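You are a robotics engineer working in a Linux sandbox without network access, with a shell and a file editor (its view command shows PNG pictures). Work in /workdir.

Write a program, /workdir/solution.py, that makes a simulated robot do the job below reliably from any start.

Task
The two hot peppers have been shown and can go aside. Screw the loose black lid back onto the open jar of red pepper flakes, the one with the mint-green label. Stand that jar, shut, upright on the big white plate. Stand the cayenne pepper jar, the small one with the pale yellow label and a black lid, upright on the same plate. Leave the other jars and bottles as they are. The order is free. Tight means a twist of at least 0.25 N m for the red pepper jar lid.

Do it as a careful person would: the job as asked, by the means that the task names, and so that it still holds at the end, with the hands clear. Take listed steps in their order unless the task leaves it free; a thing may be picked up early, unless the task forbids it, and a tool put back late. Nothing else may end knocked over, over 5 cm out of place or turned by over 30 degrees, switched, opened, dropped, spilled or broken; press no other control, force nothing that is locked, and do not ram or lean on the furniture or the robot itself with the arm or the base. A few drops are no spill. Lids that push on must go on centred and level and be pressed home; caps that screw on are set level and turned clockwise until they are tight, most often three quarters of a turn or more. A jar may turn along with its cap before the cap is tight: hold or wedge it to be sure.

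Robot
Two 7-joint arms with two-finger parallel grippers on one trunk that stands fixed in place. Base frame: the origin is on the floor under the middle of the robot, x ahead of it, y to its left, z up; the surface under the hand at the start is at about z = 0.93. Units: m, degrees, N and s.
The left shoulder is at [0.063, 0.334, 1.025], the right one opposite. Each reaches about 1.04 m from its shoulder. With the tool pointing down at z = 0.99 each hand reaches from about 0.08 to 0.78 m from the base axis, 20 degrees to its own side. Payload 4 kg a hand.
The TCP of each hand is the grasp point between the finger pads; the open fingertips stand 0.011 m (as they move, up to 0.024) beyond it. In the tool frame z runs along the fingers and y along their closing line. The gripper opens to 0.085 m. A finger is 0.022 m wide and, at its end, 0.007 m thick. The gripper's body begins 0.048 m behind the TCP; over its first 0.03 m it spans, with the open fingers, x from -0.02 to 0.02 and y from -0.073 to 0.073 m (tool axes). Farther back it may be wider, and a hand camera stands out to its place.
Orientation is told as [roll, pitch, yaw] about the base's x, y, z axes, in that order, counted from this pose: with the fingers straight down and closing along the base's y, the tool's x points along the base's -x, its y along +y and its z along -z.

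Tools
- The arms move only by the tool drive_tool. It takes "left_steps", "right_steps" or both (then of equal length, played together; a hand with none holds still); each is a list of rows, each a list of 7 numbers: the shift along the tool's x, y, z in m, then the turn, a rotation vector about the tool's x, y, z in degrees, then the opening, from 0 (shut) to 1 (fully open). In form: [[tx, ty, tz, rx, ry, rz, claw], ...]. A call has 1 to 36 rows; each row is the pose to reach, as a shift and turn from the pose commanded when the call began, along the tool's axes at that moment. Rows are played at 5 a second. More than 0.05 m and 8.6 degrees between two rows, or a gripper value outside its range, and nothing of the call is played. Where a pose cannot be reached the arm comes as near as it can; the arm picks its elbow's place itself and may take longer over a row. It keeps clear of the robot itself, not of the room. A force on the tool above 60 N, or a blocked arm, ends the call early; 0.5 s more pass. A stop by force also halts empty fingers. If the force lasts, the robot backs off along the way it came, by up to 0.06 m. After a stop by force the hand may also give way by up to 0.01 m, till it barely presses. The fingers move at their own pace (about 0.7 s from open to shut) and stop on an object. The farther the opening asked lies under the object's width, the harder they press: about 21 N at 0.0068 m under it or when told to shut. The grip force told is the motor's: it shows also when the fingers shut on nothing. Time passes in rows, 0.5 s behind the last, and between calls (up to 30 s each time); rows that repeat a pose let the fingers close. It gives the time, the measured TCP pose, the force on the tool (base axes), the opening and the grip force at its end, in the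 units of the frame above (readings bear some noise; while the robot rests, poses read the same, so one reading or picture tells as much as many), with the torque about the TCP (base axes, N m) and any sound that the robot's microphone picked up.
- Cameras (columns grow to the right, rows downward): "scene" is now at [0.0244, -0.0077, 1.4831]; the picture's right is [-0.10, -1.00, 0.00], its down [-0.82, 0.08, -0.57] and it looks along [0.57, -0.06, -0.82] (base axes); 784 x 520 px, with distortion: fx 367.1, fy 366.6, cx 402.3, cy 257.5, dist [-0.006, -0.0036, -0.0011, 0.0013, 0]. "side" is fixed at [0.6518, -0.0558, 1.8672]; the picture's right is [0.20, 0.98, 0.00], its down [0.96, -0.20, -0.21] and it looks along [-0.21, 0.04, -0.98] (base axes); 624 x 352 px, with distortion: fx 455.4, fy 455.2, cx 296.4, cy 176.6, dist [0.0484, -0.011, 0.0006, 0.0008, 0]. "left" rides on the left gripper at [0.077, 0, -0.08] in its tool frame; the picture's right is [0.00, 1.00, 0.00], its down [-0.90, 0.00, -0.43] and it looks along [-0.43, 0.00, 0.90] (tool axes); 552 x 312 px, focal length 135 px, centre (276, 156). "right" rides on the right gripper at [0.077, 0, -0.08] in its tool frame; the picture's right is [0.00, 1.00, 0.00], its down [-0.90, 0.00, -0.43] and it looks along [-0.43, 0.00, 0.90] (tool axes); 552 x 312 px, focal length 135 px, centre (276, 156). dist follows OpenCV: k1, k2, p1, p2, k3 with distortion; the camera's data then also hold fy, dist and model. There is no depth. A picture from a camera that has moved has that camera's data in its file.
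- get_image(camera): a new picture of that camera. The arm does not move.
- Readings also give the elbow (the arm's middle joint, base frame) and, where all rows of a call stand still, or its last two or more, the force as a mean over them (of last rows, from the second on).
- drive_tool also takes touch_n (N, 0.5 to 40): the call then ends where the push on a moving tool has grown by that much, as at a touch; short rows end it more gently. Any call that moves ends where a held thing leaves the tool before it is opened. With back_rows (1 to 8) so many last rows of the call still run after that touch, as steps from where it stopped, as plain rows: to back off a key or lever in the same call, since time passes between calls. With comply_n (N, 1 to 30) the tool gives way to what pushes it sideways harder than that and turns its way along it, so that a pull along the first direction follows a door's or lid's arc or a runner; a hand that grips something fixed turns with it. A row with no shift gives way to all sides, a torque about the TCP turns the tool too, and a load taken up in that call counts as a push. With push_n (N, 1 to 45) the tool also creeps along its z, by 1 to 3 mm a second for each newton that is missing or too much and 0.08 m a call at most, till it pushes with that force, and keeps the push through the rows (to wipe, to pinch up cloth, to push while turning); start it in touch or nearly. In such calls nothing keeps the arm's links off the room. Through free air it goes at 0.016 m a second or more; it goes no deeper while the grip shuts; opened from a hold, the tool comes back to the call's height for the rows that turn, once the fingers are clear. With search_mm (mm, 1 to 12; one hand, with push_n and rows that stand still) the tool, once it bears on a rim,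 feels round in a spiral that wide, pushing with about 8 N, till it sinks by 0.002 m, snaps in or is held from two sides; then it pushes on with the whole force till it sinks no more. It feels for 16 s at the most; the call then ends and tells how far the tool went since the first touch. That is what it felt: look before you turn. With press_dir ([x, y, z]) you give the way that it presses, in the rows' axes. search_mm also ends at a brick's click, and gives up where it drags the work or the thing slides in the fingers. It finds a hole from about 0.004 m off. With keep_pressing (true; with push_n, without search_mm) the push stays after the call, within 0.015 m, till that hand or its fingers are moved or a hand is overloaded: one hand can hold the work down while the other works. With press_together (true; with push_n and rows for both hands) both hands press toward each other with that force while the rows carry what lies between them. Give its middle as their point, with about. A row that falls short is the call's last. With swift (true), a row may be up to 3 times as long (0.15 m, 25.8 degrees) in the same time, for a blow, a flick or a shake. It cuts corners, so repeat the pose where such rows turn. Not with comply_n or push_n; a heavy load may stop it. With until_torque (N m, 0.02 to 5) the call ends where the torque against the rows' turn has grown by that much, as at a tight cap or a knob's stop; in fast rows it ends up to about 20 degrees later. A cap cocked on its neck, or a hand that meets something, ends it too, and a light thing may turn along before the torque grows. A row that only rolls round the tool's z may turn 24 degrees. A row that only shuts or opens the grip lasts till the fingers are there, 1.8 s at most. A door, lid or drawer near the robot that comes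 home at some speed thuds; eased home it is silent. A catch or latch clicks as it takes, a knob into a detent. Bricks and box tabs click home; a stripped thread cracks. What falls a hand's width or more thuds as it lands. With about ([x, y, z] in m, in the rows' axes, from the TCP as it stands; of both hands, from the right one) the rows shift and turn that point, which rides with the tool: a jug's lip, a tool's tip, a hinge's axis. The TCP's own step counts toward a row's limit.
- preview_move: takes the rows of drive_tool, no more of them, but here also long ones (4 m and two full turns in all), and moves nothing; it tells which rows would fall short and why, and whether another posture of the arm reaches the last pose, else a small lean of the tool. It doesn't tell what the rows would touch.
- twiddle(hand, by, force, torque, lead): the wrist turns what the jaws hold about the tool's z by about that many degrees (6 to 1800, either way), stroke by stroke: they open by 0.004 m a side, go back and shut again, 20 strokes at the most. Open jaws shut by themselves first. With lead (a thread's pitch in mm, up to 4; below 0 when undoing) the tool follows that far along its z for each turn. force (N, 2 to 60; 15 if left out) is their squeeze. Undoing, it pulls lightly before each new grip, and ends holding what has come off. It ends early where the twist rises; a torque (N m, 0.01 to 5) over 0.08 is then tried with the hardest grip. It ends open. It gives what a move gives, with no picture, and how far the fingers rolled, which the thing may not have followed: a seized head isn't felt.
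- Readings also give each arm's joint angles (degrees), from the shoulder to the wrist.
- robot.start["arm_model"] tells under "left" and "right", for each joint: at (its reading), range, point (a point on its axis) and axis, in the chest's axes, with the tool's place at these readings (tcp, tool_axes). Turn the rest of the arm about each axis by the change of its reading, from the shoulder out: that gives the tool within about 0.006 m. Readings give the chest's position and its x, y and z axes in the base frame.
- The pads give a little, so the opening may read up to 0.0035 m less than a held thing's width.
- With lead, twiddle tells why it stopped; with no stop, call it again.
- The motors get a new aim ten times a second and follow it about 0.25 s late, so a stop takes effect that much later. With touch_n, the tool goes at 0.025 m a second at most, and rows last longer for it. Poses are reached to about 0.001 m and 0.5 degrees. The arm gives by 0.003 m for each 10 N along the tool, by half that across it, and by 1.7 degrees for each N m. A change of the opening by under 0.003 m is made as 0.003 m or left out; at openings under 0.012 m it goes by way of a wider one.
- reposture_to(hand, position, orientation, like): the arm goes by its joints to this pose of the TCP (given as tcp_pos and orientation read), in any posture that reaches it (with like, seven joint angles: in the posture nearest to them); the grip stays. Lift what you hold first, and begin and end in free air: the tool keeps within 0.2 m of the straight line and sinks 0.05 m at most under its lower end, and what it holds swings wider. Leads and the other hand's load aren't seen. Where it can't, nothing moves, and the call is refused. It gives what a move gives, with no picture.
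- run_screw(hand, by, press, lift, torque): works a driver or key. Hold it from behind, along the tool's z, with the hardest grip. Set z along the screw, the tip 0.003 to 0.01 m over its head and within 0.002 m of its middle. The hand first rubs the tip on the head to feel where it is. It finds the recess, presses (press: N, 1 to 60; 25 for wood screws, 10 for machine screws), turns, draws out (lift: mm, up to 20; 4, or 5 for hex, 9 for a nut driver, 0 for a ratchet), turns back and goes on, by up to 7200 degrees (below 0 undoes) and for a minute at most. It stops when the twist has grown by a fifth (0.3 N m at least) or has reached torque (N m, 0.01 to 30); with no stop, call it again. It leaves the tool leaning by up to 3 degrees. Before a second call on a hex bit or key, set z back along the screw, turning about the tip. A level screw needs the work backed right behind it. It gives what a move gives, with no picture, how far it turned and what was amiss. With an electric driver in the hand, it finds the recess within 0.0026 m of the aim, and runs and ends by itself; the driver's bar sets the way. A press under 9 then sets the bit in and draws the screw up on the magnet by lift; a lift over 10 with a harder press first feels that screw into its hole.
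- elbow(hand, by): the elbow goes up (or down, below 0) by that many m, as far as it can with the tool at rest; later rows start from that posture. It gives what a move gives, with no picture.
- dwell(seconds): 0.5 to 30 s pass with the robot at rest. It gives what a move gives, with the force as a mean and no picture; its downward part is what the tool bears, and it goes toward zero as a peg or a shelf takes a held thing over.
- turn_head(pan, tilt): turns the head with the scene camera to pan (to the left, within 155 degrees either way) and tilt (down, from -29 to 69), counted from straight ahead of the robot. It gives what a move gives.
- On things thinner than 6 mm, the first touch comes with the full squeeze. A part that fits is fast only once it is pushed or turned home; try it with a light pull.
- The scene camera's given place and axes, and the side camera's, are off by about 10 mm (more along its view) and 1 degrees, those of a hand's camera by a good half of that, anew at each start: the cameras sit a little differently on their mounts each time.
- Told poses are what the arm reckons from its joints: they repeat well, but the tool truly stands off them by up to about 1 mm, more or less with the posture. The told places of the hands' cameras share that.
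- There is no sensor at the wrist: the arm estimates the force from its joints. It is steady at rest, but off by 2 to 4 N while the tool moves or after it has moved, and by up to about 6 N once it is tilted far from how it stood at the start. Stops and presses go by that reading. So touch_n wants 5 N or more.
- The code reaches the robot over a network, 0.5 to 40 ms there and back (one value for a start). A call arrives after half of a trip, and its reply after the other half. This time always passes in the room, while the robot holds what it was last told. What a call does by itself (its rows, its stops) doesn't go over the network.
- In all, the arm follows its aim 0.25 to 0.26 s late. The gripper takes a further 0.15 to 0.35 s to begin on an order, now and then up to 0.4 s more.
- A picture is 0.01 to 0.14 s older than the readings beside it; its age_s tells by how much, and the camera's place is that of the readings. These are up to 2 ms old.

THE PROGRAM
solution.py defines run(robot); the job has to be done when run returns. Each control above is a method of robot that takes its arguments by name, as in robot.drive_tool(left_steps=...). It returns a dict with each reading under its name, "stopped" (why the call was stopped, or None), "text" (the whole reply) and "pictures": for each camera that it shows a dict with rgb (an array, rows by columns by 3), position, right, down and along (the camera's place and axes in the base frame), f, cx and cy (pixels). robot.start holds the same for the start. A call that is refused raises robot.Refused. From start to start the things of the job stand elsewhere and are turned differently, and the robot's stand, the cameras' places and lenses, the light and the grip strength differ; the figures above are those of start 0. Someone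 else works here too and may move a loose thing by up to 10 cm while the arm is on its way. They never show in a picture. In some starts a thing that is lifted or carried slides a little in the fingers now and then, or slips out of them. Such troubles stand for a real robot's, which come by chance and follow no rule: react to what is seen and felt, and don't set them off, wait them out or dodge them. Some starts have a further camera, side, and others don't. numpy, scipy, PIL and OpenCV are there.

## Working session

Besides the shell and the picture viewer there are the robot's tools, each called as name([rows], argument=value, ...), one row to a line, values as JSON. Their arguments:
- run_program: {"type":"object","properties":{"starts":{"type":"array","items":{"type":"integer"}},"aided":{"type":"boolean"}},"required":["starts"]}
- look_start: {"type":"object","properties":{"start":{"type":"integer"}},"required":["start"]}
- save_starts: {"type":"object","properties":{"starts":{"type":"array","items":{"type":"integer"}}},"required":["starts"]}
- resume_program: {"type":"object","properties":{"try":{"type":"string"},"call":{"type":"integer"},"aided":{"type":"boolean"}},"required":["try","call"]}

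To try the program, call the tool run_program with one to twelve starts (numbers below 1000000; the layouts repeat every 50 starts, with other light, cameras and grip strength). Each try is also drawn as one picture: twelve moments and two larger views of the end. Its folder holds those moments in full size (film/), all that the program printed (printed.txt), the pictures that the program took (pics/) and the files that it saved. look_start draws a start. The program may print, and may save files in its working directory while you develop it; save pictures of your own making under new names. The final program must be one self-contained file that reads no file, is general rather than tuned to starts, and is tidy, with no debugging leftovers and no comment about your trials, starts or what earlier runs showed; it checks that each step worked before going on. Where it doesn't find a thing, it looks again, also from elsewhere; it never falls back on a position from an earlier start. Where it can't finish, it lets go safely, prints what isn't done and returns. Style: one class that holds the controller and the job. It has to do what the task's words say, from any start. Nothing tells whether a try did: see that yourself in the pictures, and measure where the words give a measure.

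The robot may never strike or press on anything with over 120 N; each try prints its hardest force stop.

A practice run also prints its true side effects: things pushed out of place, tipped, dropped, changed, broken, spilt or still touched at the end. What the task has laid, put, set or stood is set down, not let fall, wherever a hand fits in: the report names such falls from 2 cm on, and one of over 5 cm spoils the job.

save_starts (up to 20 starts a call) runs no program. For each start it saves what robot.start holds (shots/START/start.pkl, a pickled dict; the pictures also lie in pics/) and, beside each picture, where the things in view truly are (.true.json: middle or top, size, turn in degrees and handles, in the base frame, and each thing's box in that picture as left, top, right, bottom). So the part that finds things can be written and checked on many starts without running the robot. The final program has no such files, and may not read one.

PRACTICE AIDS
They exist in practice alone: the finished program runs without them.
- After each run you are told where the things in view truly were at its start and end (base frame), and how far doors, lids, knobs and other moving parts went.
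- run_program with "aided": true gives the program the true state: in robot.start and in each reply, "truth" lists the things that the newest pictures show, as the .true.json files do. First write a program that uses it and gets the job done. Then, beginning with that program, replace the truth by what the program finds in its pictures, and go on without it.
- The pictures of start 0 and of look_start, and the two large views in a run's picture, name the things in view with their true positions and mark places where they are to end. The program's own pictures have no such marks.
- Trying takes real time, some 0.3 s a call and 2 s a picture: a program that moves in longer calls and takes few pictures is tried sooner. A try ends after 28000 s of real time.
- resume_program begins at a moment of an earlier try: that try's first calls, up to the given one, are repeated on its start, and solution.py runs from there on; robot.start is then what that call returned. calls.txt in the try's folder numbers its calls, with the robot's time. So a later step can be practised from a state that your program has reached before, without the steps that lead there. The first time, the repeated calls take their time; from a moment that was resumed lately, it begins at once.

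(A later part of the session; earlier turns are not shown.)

run_program(starts=[300,301,302,303,305,306,307,310,311,312,314,315], aided=true)

```text
start 300: the program ran to its end; ended at 340 s after 325 calls; force stops 0; side effects: none; picture: runs/019_start300/film.png
truly, at the start (base frame, m): red pepper jar middle [0.693, -0.058, 0.982], turned 84.0 degrees; dinner plate middle [0.433, -0.205, 0.942], turned -175.0 degrees; cayenne pepper jar middle [0.571, 0.178, 0.982], turned 154.0 degrees; cayenne pepper jar lid middle [0.571, 0.178, 1.029], turned 154.0 degrees; red pepper jar lid middle [0.6, 0.08, 0.938], turned -90.0 degrees; seasoned salt jar cap middle [0.707, -0.215, 0.998], turned -88.0 degrees; butter block middle [0.801, 0.159, 0.986], turned -91.0 degrees; butter block middle [0.799, 0.158, 0.949], turned -89.0 degrees; seasoned salt jar middle [0.707, -0.215, 0.965], turned -88.0 degrees
truly, at the end (base frame, m): red pepper jar middle [0.431, -0.246, 0.988], turned 83.0 degrees; dinner plate middle [0.433, -0.205, 0.942], turned -175.0 degrees; cayenne pepper jar middle [0.451, -0.174, 0.988], turned 124.0 degrees; red pepper jar lid middle [0.431, -0.246, 1.035], turned -5.0 degrees
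truly, parts that move: grinder head turns from 0 (shut) to 360 (open) degrees: -0 at the start, -0 to -0 on the way, -0 at the end

start 301: the program ran to its end; ended at 358 s after 315 calls; force stops 0; side effects: none; picture: runs/019_start301/film.png
truly, at the start (base frame, m): red pepper jar middle [0.782, 0.371, 0.982], turned 12.0 degrees; dinner plate middle [0.456, -0.2, 0.942], turned -71.0 degrees; cayenne pepper jar middle [0.656, 0.09, 0.982], turned -57.0 degrees; cayenne pepper jar lid middle [0.656, 0.09, 1.029], turned -57.0 degrees; seasoned salt jar cap middle [0.707, -0.115, 0.998], turned -88.0 degrees; red pepper jar lid middle [0.6, 0.18, 0.938], turned -90.0 degrees; seasoned salt jar middle [0.707, -0.115, 0.965], turned -88.0 degrees; cajun seasoning jar lid middle [0.778, -0.051, 1.027], turned -90.0 degrees; dijon mustard bottle cap middle [0.778, -0.116, 1.045], turned -89.0 degrees; stone ground mustard bottle cap middle [0.776, -0.19, 1.086], turned -92.0 degrees; cajun seasoning jar middle [0.778, -0.051, 0.98], turned -90.0 degrees; dijon mustard bottle middle [0.778, -0.116, 0.991], turned -89.0 degrees; stone ground mustard bottle middle [0.776, -0.19, 1.011], turned -92.0 degrees; balsamic vinegar bottle cap middle [0.836, 0.045, 1.187], turned -93.0 degrees; curry powder jar lid middle [0.785, -0.255, 1.036], turned -92.0 degrees; balsamic vinegar bottle middle [0.836, 0.045, 1.062], turned -93.0 degrees
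truly, at the end (base frame, m): red pepper jar middle [0.435, -0.237, 0.988], turned -50.0 degrees; dinner plate middle [0.456, -0.2, 0.942], turned -71.0 degrees; cayenne pepper jar middle [0.474, -0.17, 0.988], turned -87.0 degrees; red pepper jar lid middle [0.435, -0.237, 1.035], turned -24.0 degrees
truly, parts that move: grinder head turns from 0 (shut) to 360 (open) degrees: -0 at the start, -0 to -0 on the way, -0 at the end

start 302: the program ran to its end; ended at 334 s after 317 calls; force stops 0; side effects: none; picture: runs/019_start302/film.png
truly, at the start (base frame, m): red pepper jar middle [0.667, 0.052, 0.982], turned -128.0 degrees; dinner plate middle [0.406, -0.098, 0.942], turned 83.0 degrees; cayenne pepper jar middle [0.629, -0.072, 0.982], turned 66.0 degrees; red pepper jar lid middle [0.55, 0.13, 0.938], turned -90.0 degrees; cayenne pepper jar lid middle [0.629, -0.072, 1.029], turned 66.0 degrees; seasoned salt jar cap middle [0.657, -0.165, 0.998], turned -88.0 degrees; seasoned salt jar middle [0.657, -0.165, 0.965], turned -88.0 degrees; butter block middle [0.751, 0.209, 0.986], turned -91.0 degrees; butter block middle [0.749, 0.208, 0.949], turned -89.0 degrees; dijon mustard bottle cap middle [0.728, -0.166, 1.045], turned -89.0 degrees; cajun seasoning jar lid middle [0.728, -0.101, 1.027], turned -90.0 degrees; tallow jar lid middle [0.797, 0.136, 1.045], turned -77.0 degrees; stone ground mustard bottle cap middle [0.726, -0.24, 1.086], turned -92.0 degrees; white wine vinegar bottle cap middle [0.791, 0.059, 1.188], turned -85.0 degrees; dijon mustard bottle middle [0.728, -0.166, 0.991], turned -89.0 degrees; cajun seasoning jar middle [0.728, -0.101, 0.98], turned -90.0 degrees
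truly, at the end (base frame, m): red pepper jar middle [0.365, -0.105, 0.988], turned -124.0 degrees; dinner plate middle [0.406, -0.098, 0.942], turned 83.0 degrees; cayenne pepper jar middle [0.437, -0.079, 0.988], turned 25.0 degrees
truly, parts that move: grinder head turns from 0 (shut) to 360 (open) degrees: -0 at the start, -0 to -0 on the way, -0 at the end

start 303: the program ran to its end; ended at 361 s after 339 calls; force stops 0; side effects: none; picture: runs/019_start303/film.png
truly, at the start (base frame, m): red pepper jar middle [0.692, 0.066, 0.982], turned 108.0 degrees; dinner plate middle [0.462, -0.277, 0.942], turned 177.0 degrees; cayenne pepper jar middle [0.671, 0.359, 0.982], turned -156.0 degrees; seasoned salt jar cap middle [0.657, -0.115, 0.998], turned -88.0 degrees; seasoned salt jar middle [0.657, -0.115, 0.965], turned -88.0 degrees; red pepper jar lid middle [0.55, 0.18, 0.938], turned -90.0 degrees; stone ground mustard bottle cap middle [0.727, -0.19, 1.086], turned -92.0 degrees; dijon mustard bottle cap middle [0.728, -0.115, 1.045], turned -89.0 degrees; cajun seasoning jar lid middle [0.728, -0.05, 1.027], turned -90.0 degrees; stone ground mustard bottle middle [0.727, -0.19, 1.011], turned -92.0 degrees; dijon mustard bottle middle [0.728, -0.115, 0.991], turned -89.0 degrees; cajun seasoning jar middle [0.728, -0.05, 0.98], turned -90.0 degrees; curry powder jar lid middle [0.735, -0.254, 1.036], turned -92.0 degrees; cayenne pepper jar lid middle [0.671, 0.359, 1.029], turned -156.0 degrees; curry powder jar middle [0.735, -0.254, 0.985], turned -92.0 degrees
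truly, at the end (base frame, m): red pepper jar middle [0.462, -0.318, 0.988], turned 9.0 degrees; dinner plate middle [0.462, -0.277, 0.942], turned 177.0 degrees; cayenne pepper jar middle [0.462, -0.241, 0.988], turned -156.0 degrees; red pepper jar lid middle [0.462, -0.318, 1.035], turned -98.0 degrees; cayenne pepper jar lid middle [0.462, -0.241, 1.035], turned -156.0 degrees
truly, parts that move: grinder head turns from 0 (shut) to 360 (open) degrees: -0 at the start, -0 to -0 on the way, -0 at the end
Trouble: the red pepper jar is not where it was put

start 305: the program ran to its end; ended at 294 s after 256 calls; force stops 0; side effects: none; picture: runs/019_start305/film.png
truly, at the start (base frame, m): red pepper jar middle [0.635, 0.245, 0.982], turned -98.0 degrees; dinner plate middle [0.345, -0.332, 0.942], turned -94.0 degrees; cayenne pepper jar middle [0.686, 0.006, 0.982], turned 117.0 degrees; red pepper jar lid middle [0.55, 0.13, 0.938], turned -90.0 degrees; seasoned salt jar cap middle [0.657, -0.165, 0.998], turned -88.0 degrees; seasoned salt jar middle [0.657, -0.165, 0.965], turned -88.0 degrees; cayenne pepper jar lid middle [0.686, 0.006, 1.029], turned 117.0 degrees; dijon mustard bottle cap middle [0.728, -0.166, 1.045], turned -89.0 degrees; cajun seasoning jar lid middle [0.728, -0.101, 1.027], turned -90.0 degrees; stone ground mustard bottle cap middle [0.726, -0.24, 1.086], turned -92.0 degrees; butter block middle [0.751, 0.209, 0.986], turned -91.0 degrees; cajun seasoning jar middle [0.728, -0.101, 0.98], turned -90.0 degrees; dijon mustard bottle middle [0.728, -0.166, 0.991], turned -89.0 degrees; butter block middle [0.749, 0.208, 0.949], turned -89.0 degrees; stone ground mustard bottle middle [0.726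, -0.24, 1.011], turned -92.0 degrees; tallow jar lid middle [0.797, 0.136, 1.045], turned -77.0 degrees
truly, at the end (base frame, m): red pepper jar middle [0.325, -0.367, 0.988], turned -113.0 degrees; dinner plate middle [0.345, -0.332, 0.942], turned -94.0 degrees; cayenne pepper jar middle [0.365, -0.299, 0.988], turned 88.0 degrees; red pepper jar lid middle [0.325, -0.367, 1.035], turned 44.0 degrees; cayenne pepper jar lid middle [0.365, -0.299, 1.035], turned 88.0 degrees
truly, parts that move: grinder head turns from 0 (shut) to 360 (open) degrees: -0 at the start, -0 to -0 on the way, -0 at the end

start 306: the program ran to its end; ended at 391 s after 341 calls; force stops 0; side effects: none; picture: runs/019_start306/film.png
truly, at the start (base frame, m): red pepper jar middle [0.69, 0.074, 0.982], turned -103.0 degrees; dinner plate middle [0.369, -0.146, 0.942], turned 101.0 degrees; cayenne pepper jar middle [0.594, 0.223, 0.982], turned -174.0 degrees; cayenne pepper jar lid middle [0.594, 0.223, 1.029], turned -174.0 degrees; seasoned salt jar cap middle [0.657, -0.165, 0.998], turned -88.0 degrees; red pepper jar lid middle [0.55, 0.13, 0.938], turned -90.0 degrees; seasoned salt jar middle [0.657, -0.165, 0.965], turned -88.0 degrees; dijon mustard bottle cap middle [0.728, -0.166, 1.045], turned -89.0 degrees; cajun seasoning jar lid middle [0.728, -0.101, 1.027], turned -90.0 degrees; stone ground mustard bottle cap middle [0.726, -0.24, 1.086], turned -92.0 degrees; cajun seasoning jar middle [0.728, -0.101, 0.98], turned -90.0 degrees; dijon mustard bottle middle [0.728, -0.166, 0.991], turned -89.0 degrees; stone ground mustard bottle middle [0.726, -0.24, 1.011], turned -92.0 degrees; balsamic vinegar bottle cap middle [0.786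, -0.005, 1.187], turned -93.0 degrees; curry powder jar lid middle [0.735, -0.305, 1.036], turned -92.0 degrees
truly, at the end (base frame, m): red pepper jar middle [0.351, -0.181, 0.988], turned -80.0 degrees; dinner plate middle [0.369, -0.146, 0.942], turned 101.0 degrees; cayenne pepper jar middle [0.391, -0.115, 0.988], turned -171.0 degrees
truly, parts that move: grinder head turns from 0 (shut) to 360 (open) degrees: -0 at the start, -0 to -0 on the way, -0 at the end
Trouble: the left hand finds no way

start 307: the program ran to its end; ended at 450 s after 393 calls; force stops 0; side effects: none; picture: runs/019_start307/film.png
truly, at the start (base frame, m): red pepper jar middle [0.638, 0.06, 0.982], turned -136.0 degrees; dinner plate middle [0.385, -0.371, 0.942], turned -20.0 degrees; cayenne pepper jar middle [0.568, 0.231, 0.982], turned 87.0 degrees; seasoned salt jar cap middle [0.657, -0.165, 0.998], turned -88.0 degrees; cayenne pepper jar lid middle [0.568, 0.231, 1.029], turned 87.0 degrees; seasoned salt jar middle [0.657, -0.165, 0.965], turned -88.0 degrees; stone ground mustard bottle cap middle [0.726, -0.24, 1.086], turned -92.0 degrees; dijon mustard bottle cap middle [0.728, -0.166, 1.045], turned -89.0 degrees; red pepper jar lid middle [0.55, 0.13, 0.938], turned -90.0 degrees; cajun seasoning jar lid middle [0.728, -0.101, 1.027], turned -90.0 degrees; stone ground mustard bottle middle [0.726, -0.24, 1.011], turned -92.0 degrees; dijon mustard bottle middle [0.728, -0.166, 0.991], turned -89.0 degrees; curry powder jar lid middle [0.735, -0.305, 1.036], turned -92.0 degrees; cajun seasoning jar middle [0.728, -0.101, 0.98], turned -90.0 degrees; curry powder jar middle [0.735, -0.305, 0.985], turned -92.0 degrees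; balsamic vinegar bottle cap middle [0.786, -0.005, 1.187], turned -93.0 degrees
truly, at the end (base frame, m): red pepper jar middle [0.367, -0.407, 0.988], turned -138.0 degrees; dinner plate middle [0.385, -0.371, 0.942], turned -20.0 degrees; cayenne pepper jar middle [0.406, -0.339, 0.988], turned 73.0 degrees; red pepper jar lid middle [0.367, -0.407, 1.035], turned -86.0 degrees; cayenne pepper jar lid middle [0.406, -0.339, 1.035], turned 73.0 degrees
truly, parts that move: grinder head turns from 0 (shut) to 360 (open) degrees: -0 at the start, -0 to -0 on the way, -0 at the end
Trouble: the lid sits askew on the neck

start 310: the program ran to its end; ended at 331 s after 324 calls; force stops 0; side effects: none; picture: runs/019_start310/film.png
truly, at the start (base frame, m): red pepper jar middle [0.683, 0.172, 0.982], turned 34.0 degrees; dinner plate middle [0.42, -0.044, 0.942], turned 155.0 degrees; cayenne pepper jar middle [0.746, 0.338, 0.982], turned 172.0 degrees; red pepper jar lid middle [0.55, 0.18, 0.938], turned -90.0 degrees; seasoned salt jar cap middle [0.657, -0.115, 0.998], turned -88.0 degrees; cajun seasoning jar lid middle [0.728, -0.05, 1.027], turned -90.0 degrees; seasoned salt jar middle [0.657, -0.115, 0.965], turned -88.0 degrees; dijon mustard bottle cap middle [0.728, -0.115, 1.045], turned -89.0 degrees; stone ground mustard bottle cap middle [0.727, -0.19, 1.086], turned -92.0 degrees; cajun seasoning jar middle [0.728, -0.05, 0.98], turned -90.0 degrees; balsamic vinegar bottle cap middle [0.786, 0.046, 1.187], turned -93.0 degrees; dijon mustard bottle middle [0.728, -0.115, 0.991], turned -89.0 degrees; stone ground mustard bottle middle [0.727, -0.19, 1.011], turned -92.0 degrees; white wine vinegar bottle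 cap middle [0.791, 0.109, 1.188], turned -85.0 degrees; balsamic vinegar bottle middle [0.786, 0.046, 1.062], turned -93.0 degrees; curry powder jar lid middle [0.735, -0.254, 1.036], turned -92.0 degrees
truly, at the end (base frame, m): red pepper jar middle [0.401, -0.08, 0.988], turned 50.0 degrees; dinner plate middle [0.42, -0.044, 0.942], turned 155.0 degrees; cayenne pepper jar middle [0.439, -0.013, 0.988], turned 158.0 degrees
truly, parts that move: grinder head turns from 0 (shut) to 360 (open) degrees: -0 at the start, -0 to -0 on the way, -0 at the end

start 311: the program ran to its end; ended at 378 s after 331 calls; force stops 0; side effects: none; picture: runs/019_start311/film.png
truly, at the start (base frame, m): red pepper jar middle [0.709, 0.1, 0.982], turned 21.0 degrees; dinner plate middle [0.369, -0.217, 0.942], turned 65.0 degrees; cayenne pepper jar middle [0.7, 0.349, 0.982], turned 28.0 degrees; seasoned salt jar cap middle [0.657, -0.115, 0.998], turned -88.0 degrees; seasoned salt jar middle [0.657, -0.115, 0.965], turned -88.0 degrees; red pepper jar lid middle [0.55, 0.18, 0.938], turned -90.0 degrees; dijon mustard bottle cap middle [0.728, -0.115, 1.045], turned -89.0 degrees; cajun seasoning jar lid middle [0.728, -0.05, 1.027], turned -90.0 degrees; stone ground mustard bottle cap middle [0.727, -0.19, 1.086], turned -92.0 degrees; dijon mustard bottle middle [0.728, -0.115, 0.991], turned -89.0 degrees; cajun seasoning jar middle [0.728, -0.05, 0.98], turned -90.0 degrees; stone ground mustard bottle middle [0.727, -0.19, 1.011], turned -92.0 degrees; curry powder jar lid middle [0.735, -0.254, 1.036], turned -92.0 degrees; curry powder jar middle [0.735, -0.254, 0.985], turned -92.0 degrees; balsamic vinegar bottle cap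 middle [0.786, 0.046, 1.187], turned -93.0 degrees; cayenne pepper jar lid middle [0.7, 0.349, 1.029], turned 28.0 degrees
truly, at the end (base frame, m): red pepper jar middle [0.349, -0.255, 0.988], turned 26.0 degrees; dinner plate middle [0.369, -0.217, 0.942], turned 65.0 degrees; cayenne pepper jar middle [0.367, -0.183, 0.988], turned -33.0 degrees; red pepper jar lid middle [0.349, -0.255, 1.035], turned 13.0 degrees
truly, parts that move: grinder head turns from 0 (shut) to 360 (open) degrees: -0 at the start, -0 to -0 on the way, -0 at the end

start 312: the program ran to its end; ended at 318 s after 314 calls; force stops 0; side effects: none; picture: runs/019_start312/film.png
truly, at the start (base frame, m): red pepper jar middle [0.759, 0.353, 0.982], turned 165.0 degrees; dinner plate middle [0.391, -0.191, 0.942], turned -40.0 degrees; cayenne pepper jar middle [0.653, 0.1, 0.982], turned -115.0 degrees; seasoned salt jar cap middle [0.657, -0.115, 0.998], turned -88.0 degrees; red pepper jar lid middle [0.55, 0.18, 0.938], turned -90.0 degrees; cayenne pepper jar lid middle [0.653, 0.1, 1.029], turned -115.0 degrees; seasoned salt jar middle [0.657, -0.115, 0.965], turned -88.0 degrees; dijon mustard bottle cap middle [0.728, -0.116, 1.045], turned -89.0 degrees; cajun seasoning jar lid middle [0.728, -0.051, 1.027], turned -90.0 degrees; stone ground mustard bottle cap middle [0.726, -0.19, 1.086], turned -92.0 degrees; dijon mustard bottle middle [0.728, -0.116, 0.991], turned -89.0 degrees; cajun seasoning jar middle [0.728, -0.051, 0.98], turned -90.0 degrees; stone ground mustard bottle middle [0.726, -0.19, 1.011], turned -92.0 degrees; curry powder jar lid middle [0.735, -0.255, 1.036], turned -92.0 degrees; balsamic vinegar bottle cap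 middle [0.786, 0.045, 1.187], turned -93.0 degrees; butter block middle [0.751, 0.259, 0.986], turned -91.0 degrees
truly, at the end (base frame, m): red pepper jar middle [0.374, -0.224, 0.988], turned 98.0 degrees; dinner plate middle [0.391, -0.191, 0.942], turned -40.0 degrees; cayenne pepper jar middle [0.413, -0.158, 0.988], turned -162.0 degrees
truly, parts that move: grinder head turns from 0 (shut) to 360 (open) degrees: -0 at the start, -0 to -0 on the way, -0 at the end

start 314: the program ran to its end; ended at 333 s after 309 calls; force stops 0; side effects: none; picture: runs/019_start314/film.png
truly, at the start (base frame, m): red pepper jar middle [0.862, 0.251, 0.982], turned -70.0 degrees; dinner plate middle [0.437, -0.196, 0.942], turned -66.0 degrees; cayenne pepper jar middle [0.726, 0.326, 0.982], turned 152.0 degrees; red pepper jar lid middle [0.6, 0.08, 0.938], turned -90.0 degrees; seasoned salt jar cap middle [0.707, -0.215, 0.998], turned -88.0 degrees; seasoned salt jar middle [0.707, -0.215, 0.965], turned -88.0 degrees; cajun seasoning jar lid middle [0.778, -0.151, 1.027], turned -90.0 degrees
truly, at the end (base frame, m): red pepper jar middle [0.405, -0.217, 0.988], turned -100.0 degrees; dinner plate middle [0.437, -0.196, 0.942], turned -66.0 degrees; cayenne pepper jar middle [0.473, -0.179, 0.988], turned 138.0 degrees
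truly, parts that move: grinder head turns from 0 (shut) to 360 (open) degrees: -0 at the start, -0 to -0 on the way, -0 at the end

start 315: the program ran to its end; ended at 302 s after 237 calls; force stops 0; side effects: none; picture: runs/019_start315/film.png
truly, at the start (base frame, m): red pepper jar middle [0.671, 0.257, 0.982], turned 36.0 degrees; dinner plate middle [0.49, -0.371, 0.942], turned 91.0 degrees; cayenne pepper jar middle [0.657, 0.035, 0.982], turned -70.0 degrees; red pepper jar lid middle [0.6, 0.13, 0.938], turned -90.0 degrees; cayenne pepper jar lid middle [0.657, 0.035, 1.029], turned -70.0 degrees; seasoned salt jar cap middle [0.707, -0.165, 0.998], turned -88.0 degrees; seasoned salt jar middle [0.707, -0.165, 0.965], turned -88.0 degrees; dijon mustard bottle cap middle [0.778, -0.166, 1.045], turned -89.0 degrees; cajun seasoning jar lid middle [0.778, -0.101, 1.027], turned -90.0 degrees; stone ground mustard bottle cap middle [0.776, -0.24, 1.086], turned -92.0 degrees
truly, at the end (base frame, m): red pepper jar middle [0.47, -0.405, 0.988], turned 31.0 degrees; dinner plate middle [0.49, -0.371, 0.942], turned 91.0 degrees; cayenne pepper jar middle [0.508, -0.34, 0.988], turned -69.0 degrees; red pepper jar lid middle [0.47, -0.405, 1.035], turned 102.0 degrees; cayenne pepper jar lid middle [0.508, -0.34, 1.035], turned -69.0 degrees
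truly, parts that move: grinder head turns from 0 (shut) to 360 (open) degrees: -0 at the start, -0 to -0 on the way, -0 at the end
```

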